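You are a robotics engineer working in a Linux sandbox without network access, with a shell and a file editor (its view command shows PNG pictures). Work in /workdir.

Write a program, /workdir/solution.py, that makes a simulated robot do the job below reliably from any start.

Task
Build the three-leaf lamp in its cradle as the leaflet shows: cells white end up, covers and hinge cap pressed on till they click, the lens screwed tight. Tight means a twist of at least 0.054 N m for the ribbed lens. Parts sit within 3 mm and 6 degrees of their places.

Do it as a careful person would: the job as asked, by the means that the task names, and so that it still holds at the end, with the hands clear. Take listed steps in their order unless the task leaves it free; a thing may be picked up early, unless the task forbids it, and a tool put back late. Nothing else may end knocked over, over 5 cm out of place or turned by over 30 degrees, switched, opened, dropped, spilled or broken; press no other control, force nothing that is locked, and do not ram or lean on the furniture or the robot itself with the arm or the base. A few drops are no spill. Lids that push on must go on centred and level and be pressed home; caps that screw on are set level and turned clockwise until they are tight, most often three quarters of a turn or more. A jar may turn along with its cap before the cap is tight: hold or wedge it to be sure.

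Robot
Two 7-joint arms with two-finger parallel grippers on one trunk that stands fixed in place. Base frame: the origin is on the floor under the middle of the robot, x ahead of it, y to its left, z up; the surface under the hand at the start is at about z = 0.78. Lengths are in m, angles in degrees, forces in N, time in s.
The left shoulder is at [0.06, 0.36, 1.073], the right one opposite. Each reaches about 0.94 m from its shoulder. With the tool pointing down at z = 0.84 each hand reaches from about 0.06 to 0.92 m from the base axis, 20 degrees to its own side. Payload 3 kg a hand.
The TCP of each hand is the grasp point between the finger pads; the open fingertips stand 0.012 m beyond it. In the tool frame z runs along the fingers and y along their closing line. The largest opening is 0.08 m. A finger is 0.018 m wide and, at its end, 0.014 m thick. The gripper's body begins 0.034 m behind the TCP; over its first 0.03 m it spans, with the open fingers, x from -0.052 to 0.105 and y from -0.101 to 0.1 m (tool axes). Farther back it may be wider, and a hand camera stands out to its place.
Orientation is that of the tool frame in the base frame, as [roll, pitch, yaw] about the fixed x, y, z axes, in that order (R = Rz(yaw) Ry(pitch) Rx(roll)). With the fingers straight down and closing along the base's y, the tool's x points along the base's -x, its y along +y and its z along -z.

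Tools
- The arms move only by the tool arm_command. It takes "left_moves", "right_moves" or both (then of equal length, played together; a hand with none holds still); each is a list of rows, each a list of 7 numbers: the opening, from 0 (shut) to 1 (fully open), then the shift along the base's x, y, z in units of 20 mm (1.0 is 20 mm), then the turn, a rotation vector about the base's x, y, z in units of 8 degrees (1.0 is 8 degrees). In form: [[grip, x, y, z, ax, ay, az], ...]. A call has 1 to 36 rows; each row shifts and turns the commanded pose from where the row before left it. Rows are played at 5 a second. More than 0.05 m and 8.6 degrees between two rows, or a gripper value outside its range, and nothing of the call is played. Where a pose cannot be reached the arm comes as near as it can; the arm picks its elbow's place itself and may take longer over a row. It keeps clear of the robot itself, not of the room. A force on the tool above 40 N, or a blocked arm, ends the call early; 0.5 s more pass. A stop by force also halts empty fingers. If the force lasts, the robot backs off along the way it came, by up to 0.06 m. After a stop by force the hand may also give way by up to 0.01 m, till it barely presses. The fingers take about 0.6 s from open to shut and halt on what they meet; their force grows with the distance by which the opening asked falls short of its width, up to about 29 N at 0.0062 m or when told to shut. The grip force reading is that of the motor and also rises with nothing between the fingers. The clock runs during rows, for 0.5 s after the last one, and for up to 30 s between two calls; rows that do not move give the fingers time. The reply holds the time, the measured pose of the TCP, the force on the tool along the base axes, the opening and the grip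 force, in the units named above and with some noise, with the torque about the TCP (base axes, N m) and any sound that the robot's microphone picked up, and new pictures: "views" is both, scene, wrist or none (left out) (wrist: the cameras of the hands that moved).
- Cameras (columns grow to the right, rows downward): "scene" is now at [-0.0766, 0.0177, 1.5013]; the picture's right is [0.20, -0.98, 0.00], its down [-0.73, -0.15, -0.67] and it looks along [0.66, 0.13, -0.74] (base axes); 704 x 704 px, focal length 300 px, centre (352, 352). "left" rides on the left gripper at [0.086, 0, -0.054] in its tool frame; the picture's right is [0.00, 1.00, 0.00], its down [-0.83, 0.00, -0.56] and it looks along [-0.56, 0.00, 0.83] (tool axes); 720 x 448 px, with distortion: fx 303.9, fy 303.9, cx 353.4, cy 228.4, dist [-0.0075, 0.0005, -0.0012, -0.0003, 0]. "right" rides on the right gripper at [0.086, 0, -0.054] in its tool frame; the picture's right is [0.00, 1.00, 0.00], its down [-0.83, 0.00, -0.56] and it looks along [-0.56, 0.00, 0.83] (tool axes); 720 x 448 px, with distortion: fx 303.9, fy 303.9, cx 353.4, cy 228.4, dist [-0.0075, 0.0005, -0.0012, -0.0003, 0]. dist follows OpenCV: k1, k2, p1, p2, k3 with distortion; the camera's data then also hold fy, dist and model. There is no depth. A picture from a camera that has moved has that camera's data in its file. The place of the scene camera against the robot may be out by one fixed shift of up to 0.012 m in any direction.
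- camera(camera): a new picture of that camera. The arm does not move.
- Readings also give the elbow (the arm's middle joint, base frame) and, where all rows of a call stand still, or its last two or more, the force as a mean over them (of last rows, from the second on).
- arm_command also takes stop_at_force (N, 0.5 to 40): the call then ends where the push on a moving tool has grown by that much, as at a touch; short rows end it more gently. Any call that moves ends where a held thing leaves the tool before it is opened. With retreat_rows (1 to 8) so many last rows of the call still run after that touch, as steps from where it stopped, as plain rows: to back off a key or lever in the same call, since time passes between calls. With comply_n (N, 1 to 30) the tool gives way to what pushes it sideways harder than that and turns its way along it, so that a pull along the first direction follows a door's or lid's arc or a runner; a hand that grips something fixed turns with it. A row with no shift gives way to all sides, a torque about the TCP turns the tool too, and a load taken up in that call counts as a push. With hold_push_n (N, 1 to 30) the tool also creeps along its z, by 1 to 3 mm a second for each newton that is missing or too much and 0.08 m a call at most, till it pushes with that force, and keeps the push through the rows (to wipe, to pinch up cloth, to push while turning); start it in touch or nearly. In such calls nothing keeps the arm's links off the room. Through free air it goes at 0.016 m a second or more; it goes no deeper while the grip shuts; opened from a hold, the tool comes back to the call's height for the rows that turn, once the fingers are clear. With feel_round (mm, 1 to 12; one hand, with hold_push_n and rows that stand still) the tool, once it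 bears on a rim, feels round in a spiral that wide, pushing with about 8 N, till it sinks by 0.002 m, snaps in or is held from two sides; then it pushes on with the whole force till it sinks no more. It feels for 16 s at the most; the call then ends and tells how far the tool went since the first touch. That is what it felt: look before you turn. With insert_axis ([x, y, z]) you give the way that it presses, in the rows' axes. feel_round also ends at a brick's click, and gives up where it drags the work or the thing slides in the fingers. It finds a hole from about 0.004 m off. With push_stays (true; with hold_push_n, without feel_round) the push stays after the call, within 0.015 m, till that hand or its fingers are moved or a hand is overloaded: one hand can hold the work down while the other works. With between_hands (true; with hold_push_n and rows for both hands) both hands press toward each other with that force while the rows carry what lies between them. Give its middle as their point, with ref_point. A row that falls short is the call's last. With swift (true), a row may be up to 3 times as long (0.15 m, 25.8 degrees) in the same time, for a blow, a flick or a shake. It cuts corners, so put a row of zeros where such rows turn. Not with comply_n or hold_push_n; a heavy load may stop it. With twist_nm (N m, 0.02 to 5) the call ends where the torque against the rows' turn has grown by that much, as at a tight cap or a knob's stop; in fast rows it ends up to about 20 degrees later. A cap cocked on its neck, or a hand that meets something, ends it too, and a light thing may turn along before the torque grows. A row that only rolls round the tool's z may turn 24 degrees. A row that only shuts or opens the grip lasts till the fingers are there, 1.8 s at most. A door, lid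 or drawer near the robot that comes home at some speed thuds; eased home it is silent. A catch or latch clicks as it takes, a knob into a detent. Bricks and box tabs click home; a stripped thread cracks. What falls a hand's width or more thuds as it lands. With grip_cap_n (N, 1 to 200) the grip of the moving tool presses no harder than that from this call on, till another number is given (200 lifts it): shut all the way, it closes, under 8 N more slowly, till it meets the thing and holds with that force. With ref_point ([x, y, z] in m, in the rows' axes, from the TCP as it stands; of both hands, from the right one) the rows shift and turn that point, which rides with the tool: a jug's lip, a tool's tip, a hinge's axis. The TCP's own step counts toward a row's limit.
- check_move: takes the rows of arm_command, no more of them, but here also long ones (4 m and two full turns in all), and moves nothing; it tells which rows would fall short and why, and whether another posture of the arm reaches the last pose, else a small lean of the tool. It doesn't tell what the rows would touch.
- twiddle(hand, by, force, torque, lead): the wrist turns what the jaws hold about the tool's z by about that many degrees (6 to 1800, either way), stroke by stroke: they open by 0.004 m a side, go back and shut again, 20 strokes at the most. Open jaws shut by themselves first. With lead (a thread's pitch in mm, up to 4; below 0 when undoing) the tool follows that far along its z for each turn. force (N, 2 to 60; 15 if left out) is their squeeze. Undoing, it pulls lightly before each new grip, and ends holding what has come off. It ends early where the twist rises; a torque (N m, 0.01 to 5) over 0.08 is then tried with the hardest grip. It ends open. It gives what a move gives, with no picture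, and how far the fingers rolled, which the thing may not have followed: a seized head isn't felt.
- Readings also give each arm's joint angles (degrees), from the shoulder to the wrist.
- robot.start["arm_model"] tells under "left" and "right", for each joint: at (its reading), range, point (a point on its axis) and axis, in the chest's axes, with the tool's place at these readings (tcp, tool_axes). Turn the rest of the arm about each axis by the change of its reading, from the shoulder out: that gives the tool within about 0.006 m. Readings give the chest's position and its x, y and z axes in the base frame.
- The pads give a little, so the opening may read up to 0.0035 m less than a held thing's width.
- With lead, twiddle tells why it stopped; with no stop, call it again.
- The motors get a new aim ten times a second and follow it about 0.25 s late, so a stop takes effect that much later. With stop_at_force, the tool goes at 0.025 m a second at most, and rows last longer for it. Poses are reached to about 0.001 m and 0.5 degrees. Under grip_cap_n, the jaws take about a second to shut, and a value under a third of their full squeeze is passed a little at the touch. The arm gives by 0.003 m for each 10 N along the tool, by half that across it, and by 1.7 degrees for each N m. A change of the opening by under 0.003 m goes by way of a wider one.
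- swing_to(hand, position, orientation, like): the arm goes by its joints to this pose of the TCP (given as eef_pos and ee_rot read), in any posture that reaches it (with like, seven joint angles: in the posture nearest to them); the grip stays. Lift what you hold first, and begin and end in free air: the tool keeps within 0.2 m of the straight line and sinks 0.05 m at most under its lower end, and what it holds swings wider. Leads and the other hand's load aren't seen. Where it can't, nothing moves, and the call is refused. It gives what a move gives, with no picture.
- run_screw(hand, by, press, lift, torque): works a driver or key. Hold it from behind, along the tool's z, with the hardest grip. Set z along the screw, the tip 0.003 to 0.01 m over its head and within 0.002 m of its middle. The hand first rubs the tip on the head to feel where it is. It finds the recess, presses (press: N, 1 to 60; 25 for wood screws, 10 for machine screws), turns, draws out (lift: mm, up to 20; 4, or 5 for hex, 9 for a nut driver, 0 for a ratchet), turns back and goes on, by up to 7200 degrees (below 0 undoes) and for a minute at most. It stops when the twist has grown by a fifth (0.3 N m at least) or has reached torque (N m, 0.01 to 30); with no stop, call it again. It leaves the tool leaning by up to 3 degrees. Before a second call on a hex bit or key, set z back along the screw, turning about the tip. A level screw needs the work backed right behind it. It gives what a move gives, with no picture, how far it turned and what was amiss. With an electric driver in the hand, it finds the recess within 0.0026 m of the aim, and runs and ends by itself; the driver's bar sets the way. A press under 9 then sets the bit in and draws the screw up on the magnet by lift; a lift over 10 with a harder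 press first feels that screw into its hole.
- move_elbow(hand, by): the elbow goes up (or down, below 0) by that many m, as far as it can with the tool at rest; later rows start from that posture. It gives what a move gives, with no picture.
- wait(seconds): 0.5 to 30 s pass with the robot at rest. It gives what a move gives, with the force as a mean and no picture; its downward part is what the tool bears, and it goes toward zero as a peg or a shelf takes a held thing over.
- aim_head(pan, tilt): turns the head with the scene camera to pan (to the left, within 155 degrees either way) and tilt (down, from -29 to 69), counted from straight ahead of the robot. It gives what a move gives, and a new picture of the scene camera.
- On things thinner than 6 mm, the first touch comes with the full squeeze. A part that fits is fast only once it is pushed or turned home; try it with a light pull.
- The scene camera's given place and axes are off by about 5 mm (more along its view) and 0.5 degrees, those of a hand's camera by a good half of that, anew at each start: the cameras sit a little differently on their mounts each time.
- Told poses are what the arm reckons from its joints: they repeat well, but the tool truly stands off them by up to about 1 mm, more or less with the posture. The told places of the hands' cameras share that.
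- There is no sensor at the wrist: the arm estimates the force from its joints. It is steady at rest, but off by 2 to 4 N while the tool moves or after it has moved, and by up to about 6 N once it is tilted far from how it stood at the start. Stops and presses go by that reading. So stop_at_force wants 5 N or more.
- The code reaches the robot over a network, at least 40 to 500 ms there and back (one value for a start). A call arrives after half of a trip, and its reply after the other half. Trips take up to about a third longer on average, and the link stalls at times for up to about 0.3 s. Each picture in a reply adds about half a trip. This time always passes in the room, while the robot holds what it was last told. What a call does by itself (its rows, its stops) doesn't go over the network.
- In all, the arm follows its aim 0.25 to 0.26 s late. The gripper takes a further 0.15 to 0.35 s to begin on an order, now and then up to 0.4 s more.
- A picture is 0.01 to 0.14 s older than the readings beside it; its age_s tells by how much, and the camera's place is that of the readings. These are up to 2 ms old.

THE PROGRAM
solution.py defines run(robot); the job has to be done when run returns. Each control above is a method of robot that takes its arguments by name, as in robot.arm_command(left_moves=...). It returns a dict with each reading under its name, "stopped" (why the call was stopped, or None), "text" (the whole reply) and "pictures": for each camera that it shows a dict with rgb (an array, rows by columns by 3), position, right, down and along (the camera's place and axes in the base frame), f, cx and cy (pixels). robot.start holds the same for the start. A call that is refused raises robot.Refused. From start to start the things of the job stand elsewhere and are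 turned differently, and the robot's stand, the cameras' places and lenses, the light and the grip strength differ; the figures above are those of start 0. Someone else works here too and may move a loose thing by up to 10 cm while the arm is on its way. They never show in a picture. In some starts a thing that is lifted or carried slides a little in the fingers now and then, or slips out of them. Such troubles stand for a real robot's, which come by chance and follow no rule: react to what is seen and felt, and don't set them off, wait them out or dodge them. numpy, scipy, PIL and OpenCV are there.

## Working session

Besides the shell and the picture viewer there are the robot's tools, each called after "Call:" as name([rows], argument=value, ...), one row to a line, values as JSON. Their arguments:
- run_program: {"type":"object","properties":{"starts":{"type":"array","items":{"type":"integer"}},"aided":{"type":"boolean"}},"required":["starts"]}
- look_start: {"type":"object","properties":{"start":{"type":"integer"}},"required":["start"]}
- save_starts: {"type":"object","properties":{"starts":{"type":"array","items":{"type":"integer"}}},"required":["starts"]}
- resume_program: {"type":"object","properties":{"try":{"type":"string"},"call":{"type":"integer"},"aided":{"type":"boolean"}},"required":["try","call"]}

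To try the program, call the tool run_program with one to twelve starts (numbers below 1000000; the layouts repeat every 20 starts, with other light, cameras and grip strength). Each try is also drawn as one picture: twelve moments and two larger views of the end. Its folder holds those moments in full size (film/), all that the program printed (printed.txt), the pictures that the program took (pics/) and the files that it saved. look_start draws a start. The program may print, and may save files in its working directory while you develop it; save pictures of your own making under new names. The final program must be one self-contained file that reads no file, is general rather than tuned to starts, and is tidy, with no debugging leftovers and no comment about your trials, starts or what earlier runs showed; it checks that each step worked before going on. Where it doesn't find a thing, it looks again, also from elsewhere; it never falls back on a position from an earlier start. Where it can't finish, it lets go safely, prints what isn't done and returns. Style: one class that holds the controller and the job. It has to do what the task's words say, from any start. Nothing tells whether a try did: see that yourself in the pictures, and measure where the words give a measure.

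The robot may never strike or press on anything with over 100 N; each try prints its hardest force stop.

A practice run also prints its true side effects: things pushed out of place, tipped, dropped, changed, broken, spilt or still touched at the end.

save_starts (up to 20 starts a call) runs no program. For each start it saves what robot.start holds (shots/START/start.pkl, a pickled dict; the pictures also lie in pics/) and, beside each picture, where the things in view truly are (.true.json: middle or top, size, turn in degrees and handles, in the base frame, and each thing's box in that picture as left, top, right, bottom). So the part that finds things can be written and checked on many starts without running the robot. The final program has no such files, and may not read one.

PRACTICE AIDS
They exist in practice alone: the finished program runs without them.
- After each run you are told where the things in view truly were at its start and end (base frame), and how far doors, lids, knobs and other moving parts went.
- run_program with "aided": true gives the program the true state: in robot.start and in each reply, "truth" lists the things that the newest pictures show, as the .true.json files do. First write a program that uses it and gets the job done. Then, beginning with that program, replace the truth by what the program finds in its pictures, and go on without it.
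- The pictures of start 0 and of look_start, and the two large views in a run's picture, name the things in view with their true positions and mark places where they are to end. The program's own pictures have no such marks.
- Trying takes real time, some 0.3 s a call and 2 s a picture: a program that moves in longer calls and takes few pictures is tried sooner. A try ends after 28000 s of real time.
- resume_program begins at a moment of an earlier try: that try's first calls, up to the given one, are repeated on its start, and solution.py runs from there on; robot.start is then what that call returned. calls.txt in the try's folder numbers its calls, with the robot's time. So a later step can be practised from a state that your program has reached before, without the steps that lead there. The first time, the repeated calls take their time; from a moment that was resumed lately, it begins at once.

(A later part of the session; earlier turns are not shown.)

View /workdir/v/a.png

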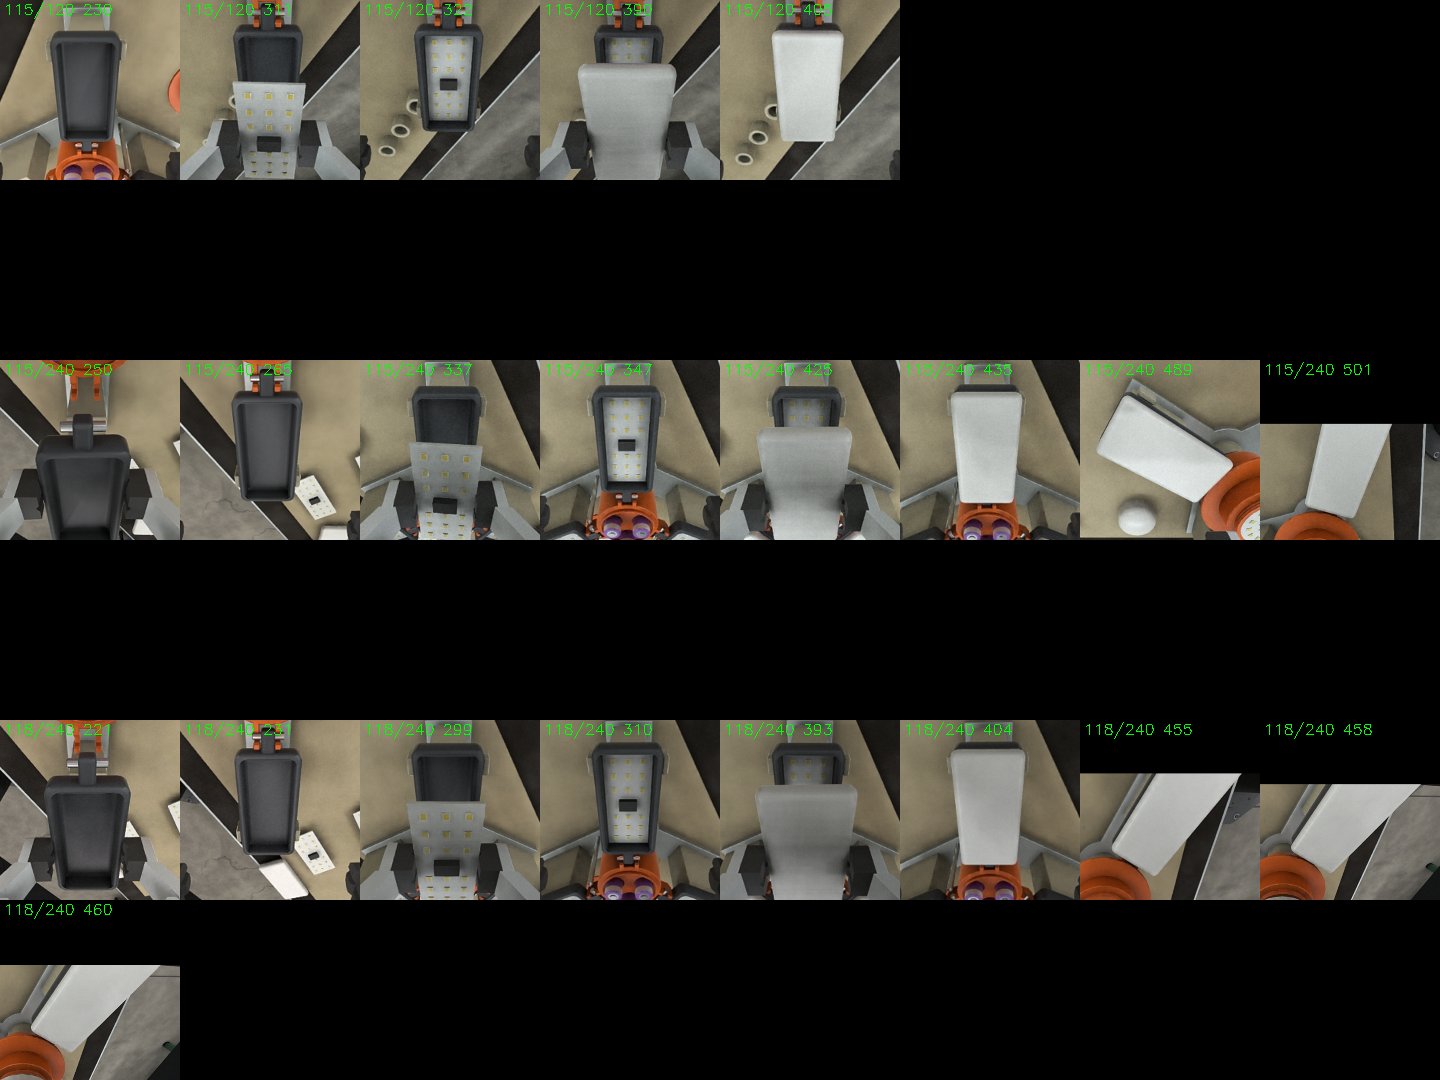

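Call:
run_program(starts=[121,122,123,124,125,126,129,130,4215,77313,250008,913457])

```text
start 121: the program ran to its end; ended at 668 s after 418 calls; force stops 0; side effects: none; picture: runs/058_start121/film.png
truly, at the start (base frame, m): orange hub middle [0.739, 0.21, 0.825], turned -70.0 degrees; purple cell middle [0.603, 0.245, 0.813], turned -90.0 degrees; grey leaf middle [0.634, 0.314, 0.794], turned -16.0 degrees; light strip middle [0.597, -0.205, 0.8], turned -90.0 degrees; purple cell middle [0.603, 0.2, 0.813], turned -90.0 degrees; grey leaf middle [0.675, 0.431, 0.786], turned -133.0 degrees; light strip middle [0.675, -0.205, 0.8], turned -90.0 degrees; purple cell middle [0.627, 0.143, 0.813], turned -19.0 degrees; grey leaf middle [0.778, 0.32, 0.794], turned -145.0 degrees; light strip middle [0.753, -0.205, 0.8], turned -90.0 degrees; opal cover middle [0.564, -0.321, 0.794], turned -20.0 degrees; opal cover middle [0.675, -0.322, 0.794], turned -90.0 degrees; opal cover middle [0.703, -0.466, 0.786], turned 123.0 degrees; orange hinge cap middle [0.743, 0.096, 0.801], turned -90.0 degrees; ribbed lens middle [0.743, -0.092, 0.801], turned -90.0 degrees; battery middle [0.588, -0.63, 0.793], turned -4.0 degrees
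truly, at the end (base frame, m): orange hub middle [0.648, 0.006, 0.833], turned 30.0 degrees; grey leaf middle [0.731, 0.0, 0.863], turned -1.0 degrees; grey leaf middle [0.612, 0.07, 0.863], turned 120.0 degrees; grey leaf middle [0.611, -0.068, 0.863], turned -120.0 degrees; opal cover middle [0.738, 0.0, 0.872], turned 0.0 degrees; opal cover middle [0.608, 0.075, 0.872], turned -60.0 degrees; opal cover middle [0.608, -0.074, 0.872], turned 60.0 degrees; orange hinge cap middle [0.651, 0.0, 0.881], turned -52.0 degrees; ribbed lens middle [0.651, 0.0, 0.901], turned -120.0 degrees; battery middle [0.588, -0.63, 0.793], turned -4.0 degrees; driver board middle [0.609, -0.65, 0.786], turned to -0.0 degrees (shut 0.0, open 170.0); driver board middle [0.662, -0.632, 0.786], turned to -0.0 degrees (shut 0.0, open 170.0)
truly, parts that move: battery lead turns from 0 (shut) to 110 (open) degrees: -0 at the start, -0 to -0 on the way, -0 at the end; green press button slides from 0 (shut) to 5 (open) mm: -0 at the start, -0 to -0 on the way, -0 at the end; driver board turns from 0 (shut) to 170 (open) degrees: -0 at the start, -0 to -0 on the way, -0 at the end; driver board turns from 0 (shut) to 170 (open) degrees: -0 at the start, -0 to -0 on the way, -0 at the end; driver board turns from 0 (shut) to 170 (open) degrees: -0 at the start, -0 to -0 on the way, -0 at the end
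the lamp is built

start 122: the program ran to its end; ended at 696 s after 435 calls; force stops 0; side effects: none; picture: runs/058_start122/film.png
truly, at the start (base frame, m): orange hub middle [0.639, 0.16, 0.825], turned -70.0 degrees; purple cell middle [0.521, 0.344, 0.805], turned -85.0 degrees; grey leaf middle [0.713, 0.328, 0.791], turned -98.0 degrees; light strip middle [0.497, -0.255, 0.8], turned -90.0 degrees; purple cell middle [0.511, 0.131, 0.813], turned -100.0 degrees; grey leaf middle [0.575, 0.265, 0.794], turned 90.0 degrees; light strip middle [0.575, -0.255, 0.8], turned -90.0 degrees; purple cell middle [0.524, 0.088, 0.813], turned 2.0 degrees; grey leaf middle [0.653, 0.265, 0.794], turned 90.0 degrees; light strip middle [0.653, -0.255, 0.8], turned -90.0 degrees; opal cover middle [0.462, -0.454, 0.791], turned 93.0 degrees; opal cover middle [0.575, -0.372, 0.794], turned -90.0 degrees; opal cover middle [0.671, -0.396, 0.794], turned -84.0 degrees; orange hinge cap middle [0.643, 0.046, 0.801], turned -90.0 degrees; ribbed lens middle [0.643, -0.142, 0.801], turned -90.0 degrees; lamp cradle middle [0.572, -0.05, 0.825], turned -90.0 degrees
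truly, at the end (base frame, m): orange hub middle [0.547, -0.044, 0.833], turned 31.0 degrees; grey leaf middle [0.511, -0.119, 0.863], turned -120.0 degrees; grey leaf middle [0.63, -0.05, 0.863], turned 0.0 degrees; grey leaf middle [0.511, 0.019, 0.863], turned 120.0 degrees; opal cover middle [0.508, -0.124, 0.872], turned 60.0 degrees; opal cover middle [0.637, -0.05, 0.872], turned -180.0 degrees; opal cover middle [0.508, 0.025, 0.872], turned -61.0 degrees; orange hinge cap middle [0.551, -0.05, 0.881], turned -49.0 degrees; ribbed lens middle [0.551, -0.05, 0.901], turned -117.0 degrees; battery middle [0.488, -0.68, 0.793], turned -4.0 degrees; driver board middle [0.509, -0.7, 0.786], turned to -0.0 degrees (shut 0.0, open 170.0); driver board middle [0.562, -0.682, 0.786], turned to -0.0 degrees (shut 0.0, open 170.0); battery middle [0.587, -0.704, 0.793], turned 174.0 degrees; battery middle [0.651, -0.68, 0.793], turned 3.0 degrees; driver board middle [0.482, -0.798, 0.786], turned to -0.0 degrees (shut 0.0, open 170.0)
truly, parts that move: battery lead turns from 0 (shut) to 110 (open) degrees: -0 at the start, -0 to -0 on the way, -0 at the end; green press button slides from 0 (shut) to 5 (open) mm: -0 at the start, -0 to -0 on the way, -0 at the end; driver board turns from 0 (shut) to 170 (open) degrees: -0 at the start, -0 to -0 on the way, -0 at the end; driver board turns from 0 (shut) to 170 (open) degrees: -0 at the start, -0 to -0 on the way, -0 at the end; driver board turns from 0 (shut) to 170 (open) degrees: -0 at the start, -0 to -0 on the way, -0 at the end
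setback: the leaf is not where it was
the lamp is built

start 123: the program ran to its end; ended at 846 s after 450 calls; force stops 0; side effects: none; picture: runs/058_start123/film.png
truly, at the start (base frame, m): orange hub middle [0.596, 0.239, 0.825], turned 175.0 degrees; purple cell middle [0.503, 0.295, 0.813], turned -90.0 degrees; grey leaf middle [0.497, 0.365, 0.794], turned 90.0 degrees; light strip middle [0.497, -0.155, 0.8], turned -90.0 degrees; purple cell middle [0.48, 0.242, 0.813], turned -78.0 degrees; grey leaf middle [0.63, 0.442, 0.793], turned -68.0 degrees; light strip middle [0.575, -0.155, 0.8], turned -90.0 degrees; purple cell middle [0.721, 0.052, 0.801], turned 180.0 degrees; grey leaf middle [0.769, 0.37, 0.787], turned -105.0 degrees; light strip middle [0.653, -0.155, 0.8], turned -90.0 degrees; opal cover middle [0.459, -0.32, 0.794], turned 101.0 degrees; opal cover middle [0.571, -0.309, 0.794], turned 47.0 degrees; opal cover middle [0.718, -0.27, 0.791], turned -108.0 degrees; orange hinge cap middle [0.643, 0.146, 0.801], turned -90.0 degrees; ribbed lens middle [0.643, -0.042, 0.801], turned -90.0 degrees; lamp leaflet middle [0.825, 0.05, 0.913], turned -90.0 degrees
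truly, at the end (base frame, m): orange hub middle [0.558, 0.05, 0.833], turned -91.0 degrees; grey leaf middle [0.632, 0.049, 0.863], turned 0.0 degrees; grey leaf middle [0.511, -0.018, 0.863], turned -120.0 degrees; grey leaf middle [0.512, 0.119, 0.863], turned 120.0 degrees; opal cover middle [0.638, 0.049, 0.872], turned 0.0 degrees; opal cover middle [0.509, 0.125, 0.872], turned 120.0 degrees; opal cover middle [0.508, -0.024, 0.872], turned -120.0 degrees; orange hinge cap middle [0.551, 0.05, 0.881], turned -54.0 degrees; ribbed lens middle [0.551, 0.05, 0.901], turned -105.0 degrees; battery middle [0.488, -0.58, 0.793], turned -4.0 degrees; driver board middle [0.509, -0.6, 0.786], turned to -0.0 degrees (shut 0.0, open 170.0); driver board middle [0.562, -0.582, 0.786], turned to -0.0 degrees (shut 0.0, open 170.0); battery middle [0.587, -0.604, 0.793], turned 174.0 degrees; driver board middle [0.482, -0.698, 0.786], turned to -0.0 degrees (shut 0.0, open 170.0); battery middle [0.509, -0.716, 0.793], turned -173.0 degrees; battery middle [0.563, -0.692, 0.793], turned 9.0 degrees
truly, parts that move: battery lead turns from 0 (shut) to 110 (open) degrees: -0 at the start, -0 to -0 on the way, -0 at the end; green press button slides from 0 (shut) to 5 (open) mm: -0 at the start, -0 to -0 on the way, -0 at the end; driver board turns from 0 (shut) to 170 (open) degrees: -0 at the start, -0 to -0 on the way, -0 at the end; driver board turns from 0 (shut) to 170 (open) degrees: -0 at the start, -0 to -0 on the way, -0 at the end; driver board turns from 0 (shut) to 170 (open) degrees: -0 at the start, -0 to -0 on the way, -0 at the end; driver board turns from 0 (shut) to 170 (open) degrees: -0 at the start, -0 to -0 on the way, -0 at the end
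the lamp is built

start 124: the program ran to its end; ended at 706 s after 431 calls; force stops 0; side effects: none; picture: runs/058_start124/film.png
truly, at the start (base frame, m): orange hub middle [0.628, 0.16, 0.825], turned -86.0 degrees; purple cell middle [0.637, 0.25, 0.813], turned -156.0 degrees; grey leaf middle [0.497, 0.315, 0.793], turned -74.0 degrees; light strip middle [0.547, -0.255, 0.8], turned -90.0 degrees; purple cell middle [0.553, 0.15, 0.813], turned -90.0 degrees; grey leaf middle [0.657, 0.387, 0.786], turned 2.0 degrees; light strip middle [0.625, -0.255, 0.8], turned -90.0 degrees; purple cell middle [0.553, 0.105, 0.813], turned -90.0 degrees; grey leaf middle [0.773, 0.304, 0.792], turned -41.0 degrees; light strip middle [0.703, -0.255, 0.8], turned -90.0 degrees; opal cover middle [0.57, -0.505, 0.786], turned 150.0 degrees; opal cover middle [0.714, -0.351, 0.794], turned 87.0 degrees; opal cover middle [0.747, -0.444, 0.791], turned 166.0 degrees; orange hinge cap middle [0.693, 0.046, 0.801], turned -90.0 degrees; ribbed lens middle [0.521, -0.372, 0.801], turned -60.0 degrees; lamp cradle middle [0.622, -0.05, 0.825], turned -90.0 degrees
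truly, at the end (base frame, m): orange hub middle [0.598, -0.044, 0.833], turned 30.0 degrees; grey leaf middle [0.561, -0.118, 0.863], turned -120.0 degrees; grey leaf middle [0.681, -0.05, 0.863], turned 0.0 degrees; grey leaf middle [0.562, 0.02, 0.863], turned 120.0 degrees; opal cover middle [0.558, -0.124, 0.872], turned -120.0 degrees; opal cover middle [0.687, -0.05, 0.872], turned 0.0 degrees; opal cover middle [0.559, 0.025, 0.872], turned -60.0 degrees; orange hinge cap middle [0.601, -0.05, 0.881], turned -53.0 degrees; ribbed lens middle [0.601, -0.05, 0.901], turned -22.0 degrees; battery middle [0.538, -0.681, 0.793], turned -4.0 degrees; driver board middle [0.559, -0.7, 0.786], turned to -0.0 degrees (shut 0.0, open 170.0); driver board middle [0.612, -0.682, 0.786], turned to -0.0 degrees (shut 0.0, open 170.0)
truly, parts that move: green press button slides from 0 (shut) to 5 (open) mm: -0 at the start, -0 to -0 on the way, -0 at the end; battery lead turns from 0 (shut) to 110 (open) degrees: -0 at the start, -0 to -0 on the way, -0 at the end; driver board turns from 0 (shut) to 170 (open) degrees: -0 at the start, -0 to -0 on the way, -0 at the end; driver board turns from 0 (shut) to 170 (open) degrees: -0 at the start, -0 to -0 on the way, -0 at the end
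setback: the cover is not where it was
the lamp is built

start 125: the program ran to its end; ended at 792 s after 434 calls; force stops 0; side effects: none; picture: runs/058_start125/film.png
truly, at the start (base frame, m): orange hub middle [0.639, 0.26, 0.825], turned -70.0 degrees; purple cell middle [0.503, 0.295, 0.813], turned -90.0 degrees; grey leaf middle [0.472, 0.436, 0.794], turned 58.0 degrees; light strip middle [0.497, -0.155, 0.8], turned -90.0 degrees; purple cell middle [0.503, 0.25, 0.813], turned -90.0 degrees; grey leaf middle [0.575, 0.365, 0.794], turned 90.0 degrees; light strip middle [0.575, -0.155, 0.8], turned -90.0 degrees; purple cell middle [0.524, 0.204, 0.813], turned 100.0 degrees; grey leaf middle [0.728, 0.403, 0.786], turned 94.0 degrees; light strip middle [0.653, -0.155, 0.8], turned -90.0 degrees; opal cover middle [0.497, -0.272, 0.794], turned -90.0 degrees; opal cover middle [0.575, -0.272, 0.794], turned -90.0 degrees; opal cover middle [0.644, -0.357, 0.791], turned 97.0 degrees; orange hinge cap middle [0.643, 0.146, 0.801], turned -90.0 degrees; ribbed lens middle [0.748, -0.226, 0.793], turned -103.0 degrees; battery lead middle [0.575, -0.556, 0.79], turned to -0.0 degrees (shut 0.0, open 110.0)
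truly, at the end (base frame, m): orange hub middle [0.548, 0.056, 0.833], turned 30.0 degrees; grey leaf middle [0.512, 0.12, 0.863], turned 120.0 degrees; grey leaf middle [0.631, 0.05, 0.863], turned -1.0 degrees; grey leaf middle [0.511, -0.018, 0.863], turned -120.0 degrees; opal cover middle [0.638, 0.049, 0.872], turned 179.0 degrees; opal cover middle [0.509, 0.125, 0.872], turned -60.0 degrees; opal cover middle [0.508, -0.024, 0.872], turned 60.0 degrees; orange hinge cap middle [0.551, 0.05, 0.881], turned -30.0 degrees; ribbed lens middle [0.551, 0.05, 0.901], turned -31.0 degrees; battery middle [0.488, -0.58, 0.793], turned -4.0 degrees; driver board middle [0.509, -0.6, 0.786], turned to -0.0 degrees (shut 0.0, open 170.0); driver board middle [0.562, -0.582, 0.786], turned to -0.0 degrees (shut 0.0, open 170.0); battery middle [0.587, -0.604, 0.793], turned 174.0 degrees; driver board middle [0.482, -0.698, 0.786], turned to -0.0 degrees (shut 0.0, open 170.0); battery middle [0.509, -0.716, 0.793], turned -173.0 degrees; battery middle [0.563, -0.692, 0.793], turned 9.0 degrees
truly, parts that move: battery lead turns from 0 (shut) to 110 (open) degrees: -0 at the start, -0 to -0 on the way, 0 at the end; green press button slides from 0 (shut) to 5 (open) mm: -0 at the start, -0 to -0 on the way, -0 at the end; driver board turns from 0 (shut) to 170 (open) degrees: -0 at the start, -0 to -0 on the way, -0 at the end; driver board turns from 0 (shut) to 170 (open) degrees: -0 at the start, -0 to -0 on the way, -0 at the end; driver board turns from 0 (shut) to 170 (open) degrees: -0 at the start, -0 to -0 on the way, -0 at the end
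setback: the leaf is not where it was
the lamp is built

start 126: the program ran to its end; ended at 836 s after 454 calls; force stops 1, the hardest at 40 N; side effects: none; picture: runs/058_start126/film.png
truly, at the start (base frame, m): orange hub middle [0.539, 0.36, 0.825], turned -70.0 degrees; purple cell middle [0.403, 0.395, 0.813], turned -90.0 degrees; grey leaf middle [0.416, 0.477, 0.794], turned -46.0 degrees; light strip middle [0.397, -0.055, 0.8], turned -90.0 degrees; purple cell middle [0.403, 0.35, 0.813], turned -90.0 degrees; grey leaf middle [0.425, 0.585, 0.786], turned -161.0 degrees; light strip middle [0.475, -0.055, 0.8], turned -90.0 degrees; purple cell middle [0.403, 0.305, 0.813], turned -90.0 degrees; grey leaf middle [0.667, 0.457, 0.787], turned 117.0 degrees; light strip middle [0.553, -0.055, 0.8], turned -90.0 degrees; opal cover middle [0.399, -0.288, 0.786], turned -157.0 degrees; opal cover middle [0.493, -0.156, 0.794], turned -2.0 degrees; opal cover middle [0.607, -0.226, 0.791], turned 90.0 degrees; orange hinge cap middle [0.543, 0.246, 0.801], turned -90.0 degrees; ribbed lens middle [0.543, 0.058, 0.801], turned -90.0 degrees; press ram middle [0.826, -0.296, 1.079], slid to 0.0 (shut 0.0, open 0.105)
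truly, at the end (base frame, m): orange hub middle [0.448, 0.157, 0.833], turned 29.0 degrees; grey leaf middle [0.412, 0.22, 0.863], turned 121.0 degrees; grey leaf middle [0.531, 0.15, 0.863], turned -1.0 degrees; grey leaf middle [0.411, 0.083, 0.863], turned -120.0 degrees; opal cover middle [0.537, 0.15, 0.872], turned 0.0 degrees; opal cover middle [0.408, 0.226, 0.872], turned 121.0 degrees; opal cover middle [0.407, 0.077, 0.872], turned 61.0 degrees; orange hinge cap middle [0.451, 0.151, 0.881], turned -54.0 degrees; ribbed lens middle [0.451, 0.151, 0.901], turned -100.0 degrees; battery middle [0.388, -0.481, 0.793], turned -4.0 degrees; driver board middle [0.409, -0.5, 0.786], turned to -0.0 degrees (shut 0.0, open 170.0); battery middle [0.487, -0.504, 0.793], turned 174.0 degrees; battery middle [0.463, -0.592, 0.793], turned 9.0 degrees; battery middle [0.409, -0.616, 0.793], turned -173.0 degrees; driver board middle [0.462, -0.482, 0.786], turned to -0.0 degrees (shut 0.0, open 170.0); driver board middle [0.381, -0.598, 0.786], turned to -0.0 degrees (shut 0.0, open 170.0)
truly, parts that move: press ram slides from 0 (shut) to 105 (open) mm: 0 at the start, 0 to 0 on the way, 0 at the end; battery lead turns from 0 (shut) to 110 (open) degrees: -0 at the start, -0 to -0 on the way, -0 at the end; green press button slides from 0 (shut) to 5 (open) mm: -0 at the start, -0 to -0 on the way, -0 at the end; driver board turns from 0 (shut) to 170 (open) degrees: -0 at the start, -0 to -0 on the way, -0 at the end; driver board turns from 0 (shut) to 170 (open) degrees: -0 at the start, -0 to -0 on the way, -0 at the end; driver board turns from 0 (shut) to 170 (open) degrees: -0 at the start, -0 to -0 on the way, -0 at the end
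setback: the fingers did not shut on the cover as they should
the lamp is built

start 129: the program ran to its end; ended at 786 s after 438 calls; force stops 0; side effects: none; picture: runs/058_start129/film.png
truly, at the start (base frame, m): orange hub middle [0.739, 0.21, 0.825], turned -70.0 degrees; purple cell middle [0.689, 0.285, 0.813], turned -35.0 degrees; grey leaf middle [0.587, 0.386, 0.794], turned 138.0 degrees; light strip middle [0.597, -0.205, 0.8], turned -90.0 degrees; purple cell middle [0.603, 0.2, 0.813], turned -90.0 degrees; grey leaf middle [0.761, 0.397, 0.792], turned 32.0 degrees; light strip middle [0.675, -0.205, 0.8], turned -90.0 degrees; purple cell middle [0.603, 0.155, 0.813], turned -90.0 degrees; grey leaf middle [0.8, 0.314, 0.794], turned -9.0 degrees; light strip middle [0.753, -0.205, 0.8], turned -90.0 degrees; opal cover middle [0.597, -0.322, 0.794], turned -90.0 degrees; opal cover middle [0.773, -0.448, 0.786], turned -137.0 degrees; opal cover middle [0.696, -0.33, 0.794], turned -18.0 degrees; orange hinge cap middle [0.743, 0.096, 0.801], turned -90.0 degrees; ribbed lens middle [0.743, -0.092, 0.801], turned -90.0 degrees; battery middle [0.588, -0.63, 0.793], turned -4.0 degrees
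truly, at the end (base frame, m): orange hub middle [0.648, 0.006, 0.834], turned 31.0 degrees; grey leaf middle [0.612, -0.068, 0.863], turned -120.0 degrees; grey leaf middle [0.611, 0.069, 0.863], turned 120.0 degrees; grey leaf middle [0.731, 0.0, 0.863], turned 0.0 degrees; opal cover middle [0.737, 0.0, 0.872], turned 180.0 degrees; opal cover middle [0.608, -0.074, 0.872], turned -120.0 degrees; opal cover middle [0.608, 0.075, 0.872], turned 119.0 degrees; orange hinge cap middle [0.651, 0.0, 0.881], turned -59.0 degrees; ribbed lens middle [0.651, 0.0, 0.901], turned -119.0 degrees; battery middle [0.588, -0.63, 0.793], turned -4.0 degrees; driver board middle [0.609, -0.65, 0.786], turned to -0.0 degrees (shut 0.0, open 170.0); driver board middle [0.662, -0.632, 0.786], turned to -0.0 degrees (shut 0.0, open 170.0)
truly, parts that move: battery lead turns from 0 (shut) to 110 (open) degrees: -0 at the start, -0 to -0 on the way, 0 at the end; green press button slides from 0 (shut) to 5 (open) mm: -0 at the start, -0 to -0 on the way, -0 at the end; driver board turns from 0 (shut) to 170 (open) degrees: -0 at the start, -0 to -0 on the way, -0 at the end; driver board turns from 0 (shut) to 170 (open) degrees: -0 at the start, -0 to -0 on the way, -0 at the end; driver board turns from 0 (shut) to 170 (open) degrees: -0 at the start, -0 to -0 on the way, -0 at the end
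setback: the leaf is not where it was
the lamp is built

start 130: the program ran to its end; ended at 776 s after 430 calls; force stops 0; side effects: none; picture: runs/058_start130/film.png
truly, at the start (base frame, m): orange hub middle [0.6, 0.154, 0.825], turned -107.0 degrees; purple cell middle [0.62, 0.258, 0.813], turned -143.0 degrees; grey leaf middle [0.466, 0.336, 0.794], turned -61.0 degrees; light strip middle [0.497, -0.255, 0.8], turned -90.0 degrees; purple cell middle [0.503, 0.15, 0.813], turned -90.0 degrees; grey leaf middle [0.575, 0.265, 0.794], turned 90.0 degrees; light strip middle [0.575, -0.255, 0.8], turned -90.0 degrees; purple cell middle [0.503, 0.105, 0.813], turned -90.0 degrees; grey leaf middle [0.696, 0.268, 0.794], turned 33.0 degrees; light strip middle [0.653, -0.255, 0.8], turned -90.0 degrees; opal cover middle [0.501, -0.442, 0.792], turned -32.0 degrees; opal cover middle [0.596, -0.443, 0.793], turned 68.0 degrees; opal cover middle [0.704, -0.443, 0.79], turned 8.0 degrees; orange hinge cap middle [0.643, 0.046, 0.801], turned -90.0 degrees; ribbed lens middle [0.643, -0.142, 0.801], turned -90.0 degrees; lamp cradle middle [0.572, -0.05, 0.825], turned -90.0 degrees
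truly, at the end (base frame, m): orange hub middle [0.547, -0.056, 0.833], turned 149.0 degrees; grey leaf middle [0.631, -0.05, 0.863], turned -1.0 degrees; grey leaf middle [0.512, 0.02, 0.863], turned 120.0 degrees; grey leaf middle [0.511, -0.118, 0.863], turned -120.0 degrees; opal cover middle [0.638, -0.051, 0.872], turned -1.0 degrees; opal cover middle [0.508, 0.025, 0.872], turned 119.0 degrees; opal cover middle [0.508, -0.124, 0.872], turned 60.0 degrees; orange hinge cap middle [0.551, -0.05, 0.881], turned -62.0 degrees; ribbed lens middle [0.551, -0.05, 0.901], turned -114.0 degrees; battery middle [0.488, -0.68, 0.793], turned -4.0 degrees; driver board middle [0.509, -0.7, 0.786], turned to -0.0 degrees (shut 0.0, open 170.0); driver board middle [0.562, -0.682, 0.786], turned to -0.0 degrees (shut 0.0, open 170.0); battery middle [0.587, -0.704, 0.793], turned 174.0 degrees
truly, parts that move: battery lead turns from 0 (shut) to 110 (open) degrees: -0 at the start, -0 to -0 on the way, -0 at the end; green press button slides from 0 (shut) to 5 (open) mm: -0 at the start, -0 to -0 on the way, -0 at the end; driver board turns from 0 (shut) to 170 (open) degrees: -0 at the start, -0 to -0 on the way, -0 at the end; driver board turns from 0 (shut) to 170 (open) degrees: -0 at the start, -0 to -0 on the way, -0 at the end; driver board turns from 0 (shut) to 170 (open) degrees: -0 at the start, -0 to -0 on the way, -0 at the end
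the lamp is built

start 4215: the program ran to its end; ended at 801 s after 429 calls; force stops 0; side effects: none; picture: runs/058_start4215/film.png
truly, at the start (base frame, m): orange hub middle [0.739, 0.26, 0.825], turned -70.0 degrees; purple cell middle [0.745, 0.485, 0.805], turned -16.0 degrees; grey leaf middle [0.591, 0.435, 0.794], turned 74.0 degrees; light strip middle [0.597, -0.155, 0.8], turned -90.0 degrees; purple cell middle [0.603, 0.25, 0.813], turned -90.0 degrees; grey leaf middle [0.859, 0.422, 0.787], turned 98.0 degrees; light strip middle [0.675, -0.155, 0.8], turned -90.0 degrees; purple cell middle [0.603, 0.205, 0.813], turned -90.0 degrees; grey leaf middle [0.779, 0.385, 0.794], turned -87.0 degrees; light strip middle [0.753, -0.155, 0.8], turned -90.0 degrees; opal cover middle [0.791, -0.238, 0.794], turned -174.0 degrees; opal cover middle [0.578, -0.26, 0.794], turned 57.0 degrees; opal cover middle [0.759, -0.344, 0.792], turned -124.0 degrees; orange hinge cap middle [0.743, 0.146, 0.801], turned -90.0 degrees; ribbed lens middle [0.743, -0.042, 0.801], turned -90.0 degrees; lamp cradle middle [0.672, 0.05, 0.825], turned -90.0 degrees
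truly, at the end (base frame, m): orange hub middle [0.647, 0.055, 0.833], turned 31.0 degrees; grey leaf middle [0.73, 0.049, 0.863], turned 0.0 degrees; grey leaf middle [0.611, -0.019, 0.863], turned -120.0 degrees; grey leaf middle [0.611, 0.119, 0.863], turned 119.0 degrees; opal cover middle [0.608, 0.125, 0.872], turned -61.0 degrees; opal cover middle [0.737, 0.049, 0.872], turned -1.0 degrees; opal cover middle [0.608, -0.024, 0.872], turned -120.0 degrees; orange hinge cap middle [0.651, 0.05, 0.881], turned -52.0 degrees; ribbed lens middle [0.651, 0.05, 0.901], turned -105.0 degrees; battery middle [0.588, -0.58, 0.793], turned -4.0 degrees; driver board middle [0.609, -0.6, 0.786], turned to -0.0 degrees (shut 0.0, open 170.0); driver board middle [0.582, -0.698, 0.786], turned to -0.0 degrees (shut 0.0, open 170.0); driver board middle [0.662, -0.582, 0.786], turned to -0.0 degrees (shut 0.0, open 170.0); battery middle [0.609, -0.716, 0.793], turned -173.0 degrees; battery middle [0.687, -0.604, 0.793], turned 174.0 degrees
truly, parts that move: battery lead turns from 0 (shut) to 110 (open) degrees: -0 at the start, -0 to -0 on the way, 0 at the end; green press button slides from 0 (shut) to 5 (open) mm: -0 at the start, -0 to -0 on the way, -0 at the end; driver board turns from 0 (shut) to 170 (open) degrees: -0 at the start, -0 to -0 on the way, -0 at the end; driver board turns from 0 (shut) to 170 (open) degrees: -0 at the start, -0 to -0 on the way, -0 at the end; driver board turns from 0 (shut) to 170 (open) degrees: -0 at the start, -0 to -0 on the way, -0 at the end
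the lamp is built

start 77313: the program ran to its end; ended at 699 s after 436 calls; force stops 0; side effects: none; picture: runs/058_start77313/film.png
truly, at the start (base frame, m): orange hub middle [0.693, 0.359, 0.817], turned 119.0 degrees; purple cell middle [0.453, 0.245, 0.813], turned -90.0 degrees; grey leaf middle [0.411, 0.288, 0.794], turned -91.0 degrees; light strip middle [0.447, -0.205, 0.8], turned -90.0 degrees; purple cell middle [0.453, 0.2, 0.813], turned -90.0 degrees; grey leaf middle [0.502, 0.312, 0.794], turned 23.0 degrees; light strip middle [0.525, -0.205, 0.8], turned -90.0 degrees; purple cell middle [0.453, 0.155, 0.813], turned -90.0 degrees; grey leaf middle [0.603, 0.315, 0.794], turned 90.0 degrees; light strip middle [0.603, -0.205, 0.8], turned -90.0 degrees; opal cover middle [0.432, -0.304, 0.794], turned 2.0 degrees; opal cover middle [0.55, -0.368, 0.794], turned -1.0 degrees; opal cover middle [0.683, -0.362, 0.791], turned 160.0 degrees; orange hinge cap middle [0.593, 0.096, 0.801], turned -90.0 degrees; ribbed lens middle [0.593, -0.092, 0.801], turned -90.0 degrees; lamp leaflet middle [0.766, 0.004, 0.913], turned -91.0 degrees
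truly, at the end (base frame, m): orange hub middle [0.498, -0.006, 0.833], turned 149.0 degrees; grey leaf middle [0.581, -0.001, 0.863], turned -1.0 degrees; grey leaf middle [0.462, 0.07, 0.863], turned 120.0 degrees; grey leaf middle [0.461, -0.068, 0.863], turned -120.0 degrees; opal cover middle [0.588, -0.001, 0.872], turned -1.0 degrees; opal cover middle [0.459, 0.075, 0.872], turned 119.0 degrees; opal cover middle [0.457, -0.074, 0.872], turned -120.0 degrees; orange hinge cap middle [0.501, 0.0, 0.881], turned -54.0 degrees; ribbed lens middle [0.501, 0.0, 0.901], turned -104.0 degrees; battery middle [0.438, -0.63, 0.793], turned -4.0 degrees; driver board middle [0.459, -0.65, 0.786], turned to -0.0 degrees (shut 0.0, open 170.0); driver board middle [0.512, -0.632, 0.786], turned to -0.0 degrees (shut 0.0, open 170.0); battery middle [0.537, -0.654, 0.793], turned 174.0 degrees; battery middle [0.601, -0.63, 0.793], turned 3.0 degrees; driver board middle [0.577, -0.652, 0.786], turned to 0.0 degrees (shut 0.0, open 170.0); driver board middle [0.432, -0.748, 0.786], turned to -0.0 degrees (shut 0.0, open 170.0)
truly, parts that move: battery lead turns from 0 (shut) to 110 (open) degrees: -0 at the start, -0 to -0 on the way, -0 at the end; green press button slides from 0 (shut) to 5 (open) mm: -0 at the start, -0 to -0 on the way, -0 at the end; driver board turns from 0 (shut) to 170 (open) degrees: -0 at the start, -0 to -0 on the way, -0 at the end; driver board turns from 0 (shut) to 170 (open) degrees: -0 at the start, -0 to -0 on the way, -0 at the end; driver board turns from 0 (shut) to 170 (open) degrees: -0 at the start, -0 to -0 on the way, -0 at the end; driver board turns from 0 (shut) to 170 (open) degrees: 0 at the start, 0 to 0 on the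 way, 0 at the end; driver board turns from 0 (shut) to 170 (open) degrees: -0 at the start, -0 to -0 on the way, -0 at the end
the lamp is built

start 250008: the program ran to its end; ended at 932 s after 444 calls; force stops 0; side effects: none; picture: runs/058_start250008/film.png
truly, at the start (base frame, m): orange hub middle [0.763, 0.326, 0.817], turned 73.0 degrees; purple cell middle [0.457, 0.465, 0.787], turned 178.0 degrees; grey leaf middle [0.497, 0.365, 0.794], turned 90.0 degrees; light strip middle [0.497, -0.155, 0.8], turned -90.0 degrees; purple cell middle [0.503, 0.25, 0.813], turned -90.0 degrees; grey leaf middle [0.577, 0.404, 0.794], turned -67.0 degrees; light strip middle [0.575, -0.155, 0.8], turned -90.0 degrees; purple cell middle [0.503, 0.205, 0.813], turned -90.0 degrees; grey leaf middle [0.701, 0.478, 0.786], turned -69.0 degrees; light strip middle [0.653, -0.155, 0.8], turned -90.0 degrees; opal cover middle [0.51, -0.255, 0.794], turned -163.0 degrees; opal cover middle [0.496, -0.397, 0.786], turned -159.0 degrees; opal cover middle [0.687, -0.386, 0.786], turned -30.0 degrees; orange hinge cap middle [0.643, 0.146, 0.801], turned -90.0 degrees; ribbed lens middle [0.748, -0.211, 0.793], turned -153.0 degrees; lamp cradle middle [0.572, 0.05, 0.825], turned -90.0 degrees
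truly, at the end (base frame, m): orange hub middle [0.548, 0.044, 0.834], turned 149.0 degrees; grey leaf middle [0.631, 0.049, 0.863], turned 0.0 degrees; grey leaf middle [0.512, 0.12, 0.863], turned 120.0 degrees; grey leaf middle [0.511, -0.018, 0.863], turned -120.0 degrees; opal cover middle [0.508, -0.023, 0.872], turned -120.0 degrees; opal cover middle [0.637, 0.049, 0.872], turned 180.0 degrees; opal cover middle [0.509, 0.126, 0.872], turned 120.0 degrees; orange hinge cap middle [0.551, 0.05, 0.881], turned -49.0 degrees; ribbed lens middle [0.551, 0.05, 0.901], turned -90.0 degrees; battery middle [0.488, -0.58, 0.793], turned -4.0 degrees; driver board middle [0.509, -0.6, 0.786], turned to -0.0 degrees (shut 0.0, open 170.0); driver board middle [0.562, -0.582, 0.786], turned to -0.0 degrees (shut 0.0, open 170.0); battery middle [0.587, -0.604, 0.793], turned 174.0 degrees; driver board middle [0.482, -0.698, 0.786], turned to -0.0 degrees (shut 0.0, open 170.0); battery middle [0.509, -0.716, 0.793], turned -173.0 degrees; battery middle [0.563, -0.692, 0.793], turned 9.0 degrees
truly, parts that move: battery lead turns from 0 (shut) to 110 (open) degrees: -0 at the start, -0 to -0 on the way, -0 at the end; green press button slides from 0 (shut) to 5 (open) mm: -0 at the start, -0 to -0 on the way, -0 at the end; driver board turns from 0 (shut) to 170 (open) degrees: -0 at the start, -0 to -0 on the way, -0 at the end; driver board turns from 0 (shut) to 170 (open) degrees: -0 at the start, -0 to -0 on the way, -0 at the end; driver board turns from 0 (shut) to 170 (open) degrees: -0 at the start, -0 to -0 on the way, -0 at the end
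the lamp is built

start 913457: the program ran to its end; ended at 976 s after 465 calls; force stops 0; side effects: none; picture: runs/058_start913457/film.png
truly, at the start (base frame, m): orange hub middle [0.592, 0.227, 0.825], turned -4.0 degrees; purple cell middle [0.662, 0.27, 0.813], turned -85.0 degrees; grey leaf middle [0.608, 0.356, 0.791], turned -165.0 degrees; light strip middle [0.597, -0.255, 0.8], turned -90.0 degrees; purple cell middle [0.603, 0.15, 0.813], turned -90.0 degrees; grey leaf middle [0.865, 0.293, 0.787], turned 116.0 degrees; light strip middle [0.675, -0.255, 0.8], turned -90.0 degrees; purple cell middle [0.82, -0.028, 0.801], turned -58.0 degrees; grey leaf middle [0.728, 0.392, 0.786], turned 11.0 degrees; light strip middle [0.753, -0.255, 0.8], turned -90.0 degrees; opal cover middle [0.563, -0.44, 0.793], turned 119.0 degrees; opal cover middle [0.754, -0.457, 0.791], turned -108.0 degrees; opal cover middle [0.543, -0.233, 0.791], turned 96.0 degrees; orange hinge cap middle [0.743, 0.046, 0.801], turned -90.0 degrees; ribbed lens middle [0.743, -0.142, 0.801], turned -90.0 degrees; lamp cradle middle [0.672, -0.05, 0.825], turned -90.0 degrees
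truly, at the end (base frame, m): orange hub middle [0.648, -0.044, 0.833], turned 30.0 degrees; grey leaf middle [0.612, 0.02, 0.863], turned 120.0 degrees; grey leaf middle [0.611, -0.118, 0.863], turned -120.0 degrees; grey leaf middle [0.731, -0.05, 0.863], turned 0.0 degrees; opal cover middle [0.609, 0.025, 0.872], turned 120.0 degrees; opal cover middle [0.608, -0.123, 0.872], turned -120.0 degrees; opal cover middle [0.737, -0.05, 0.872], turned 0.0 degrees; orange hinge cap middle [0.651, -0.05, 0.881], turned -46.0 degrees; ribbed lens middle [0.651, -0.05, 0.901], turned -115.0 degrees; battery middle [0.588, -0.68, 0.793], turned -4.0 degrees; driver board middle [0.609, -0.7, 0.786], turned to -0.0 degrees (shut 0.0, open 170.0)
truly, parts that move: battery lead turns from 0 (shut) to 110 (open) degrees: -0 at the start, -0 to -0 on the way, 0 at the end; green press button slides from 0 (shut) to 5 (open) mm: -0 at the start, -0 to -0 on the way, -0 at the end; driver board turns from 0 (shut) to 170 (open) degrees: -0 at the start, -0 to -0 on the way, -0 at the end
the lamp is built
```

```bash
cd /workdir; md5sum solution.py; wc -l solution.py; cat dev/cells.py; echo ------; cat dev/strips.py; echo ------; cat dev/strips2.py; ls -d */ | head -50
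```

```text
2743906b8a808470c3405d47eb05bada  solution.py
2061 solution.py
import json,glob,os,sys,cv2,numpy as np
from PIL import Image
C={112:(601,0),113:(501,0),114:(601,50),115:(651,50),116:(501,0),117:(651,-50),118:(551,150),119:(601,-50),120:(501,150),127:(551,-50),128:(551,50),131:(501,50)}
def crop(f,P,half,size):
    d=json.load(open(f)); R=np.array([d['right'],d['down'],d['along']]); q=R@(np.array(P)/1000-d['position'])
    if q[2]<0.05: return None
    u,v,r=d['cx']+d['f']*q[0]/q[2],d['cy']+d['f']*q[1]/q[2],d['f']*half/1000/q[2]
    if not(40<u<680 and 40<v<400): return None
    im=np.array(Image.open(f[:-4]+'png').convert('RGB')); k=size/2/r
    return cv2.warpAffine(im,np.float32([[k,0,size/2-k*u],[0,k,size/2-k*v]]),(size,size),flags=cv2.INTER_CUBIC),r,(d['position'][2]-P[2]/1000)/np.linalg.norm(q)
tiles=[]
for s,(x,y) in C.items():
    fs=sorted(f for f in glob.glob(f'runs/057_start{s}/pics/*.json') if 'scene' not in f); best=None
    for i,f in enumerate(fs):
        c=crop(f,(x,y,876),30,60)
        if c is None or c[1]<35 or c[2]<0.6: continue
        a=np.log(c[0]+6.0); purple=((a[...,2]-a[...,1]>0.25)&(a[...,0]-a[...,1]>0.06)).mean()
        if purple>0.03: best=f
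    t=crop(best,(x,y,872),62,360)[0].copy(); cv2.putText(t,f'{s} {os.path.basename(best)[:3]}',(5,20),0,0.7,(0,255,0),2); tiles.append(t)
Image.fromarray(np.vstack([np.hstack(tiles[i:i+4]) for i in (0,4,8)])).save('v/a.png')
------
exec(open('/workdir/dev/cells.py').read().split('tiles=[]')[0])
tiles=[]
for s,(x,y) in C.items():
    fs=sorted(f for f in glob.glob(f'runs/057_start{s}/pics/*.json') if 'scene' not in f); row=[]
    for a in (0,120,240):
        P=(x+86*np.cos(np.radians(a)),y+86*np.sin(np.radians(a)),863); best=None
        for f in fs:
            d=json.load(open(f)); h=d['position'][2]
            if not 0.972<h<0.983 or np.hypot(d['position'][0]*1000-P[0],d['position'][1]*1000-P[1])>105: continue
            c=crop(f,P,13,26)
            if c is None: continue
            g=c[0].mean(2)
            if np.median(g)>90 and g[10:16,10:16].mean()<0.55*np.median(g): best=f
        t=crop(best,P,55,180)[0].copy() if best else np.zeros((180,180,3),np.uint8); cv2.putText(t,f'{s}',(3,14),0,0.5,(0,255,0),1); row.append(t)
    t=crop(fs[-1],(x,y,890),75,180); row.append(t[0])
    tiles.append(np.hstack(row))
Image.fromarray(np.vstack([np.hstack(tiles[i:i+2]) for i in range(0,12,2)])).save('v/a.png')
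------
exec(open('/workdir/dev/cells.py').read().split('tiles=[]')[0])
rows=[]
for s,a in ((115,120),(115,240),(118,240)):
    x,y=C[s]; P=(x+86*np.cos(np.radians(a)),y+86*np.sin(np.radians(a)),863); ts=[]
    for f in sorted(f for f in glob.glob(f'runs/057_start{s}/pics/*.json') if 'scene' not in f):
        d=json.load(open(f)); n=int(os.path.basename(f)[:3])
        if n<215 or not 0.958<d['position'][2]<1.0 or np.hypot(d['position'][0]*1000-P[0],d['position'][1]*1000-P[1])>100: continue
        c=crop(f,P,60,180)
        if c is None: continue
        t=c[0].copy(); cv2.putText(t,f'{s}/{a} {n}',(3,14),0,0.5,(0,255,0),1); ts.append(t)
    print(s,a,len(ts)); ts=(ts+[np.zeros((180,180,3),np.uint8)]*16)[:16]; rows+=[np.hstack(ts[:8]),np.hstack(ts[8:])]
Image.fromarray(np.vstack(rows)).save('v/a.png')
__pycache__/
dev/
pics/
runs/
shots/
src/
start0/
v/
```

```bash
cd /workdir; ls -d runs/058*; 
sed -e 's/^C=.*/C={121:(651,0),122:(551,-50),123:(551,50),124:(601,-50),125:(551,50),126:(451,150),129:(651,0),130:(551,-50),4215:(651,50),77313:(501,0),250008:(551,50),913457:(651,-50)}/' -e 's/057_/058_/' -e "s#v/a.png#v/cells58.png#" dev/cells.py > dev/cells58.py
sed -e 's#dev/cells.py#dev/cells58.py#' -e 's/057_/058_/' -e "s#v/a.png#v/strips58.png#" dev/strips.py > dev/strips58.py
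python3 dev/cells58.py; python3 dev/strips58.py; ls -la v/cells58.png v/strips58.png; echo; cat runs/058_start126/printed.txt | head -60; grep -n -i "force\|stop" runs/058_start126/calls.txt | head -40
```

```text
runs/058_start121
runs/058_start122
runs/058_start123
runs/058_start124
runs/058_start125
runs/058_start126
runs/058_start129
runs/058_start130
runs/058_start250008
runs/058_start4215
runs/058_start77313
runs/058_start913457
-rw-r--r-- 1 agent agent 1929496 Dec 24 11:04 v/cells58.png
-rw-r--r-- 1 agent agent 1976672 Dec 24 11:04 v/strips58.png

setback: the fingers did not shut on the cover as they should
the lamp is built
```

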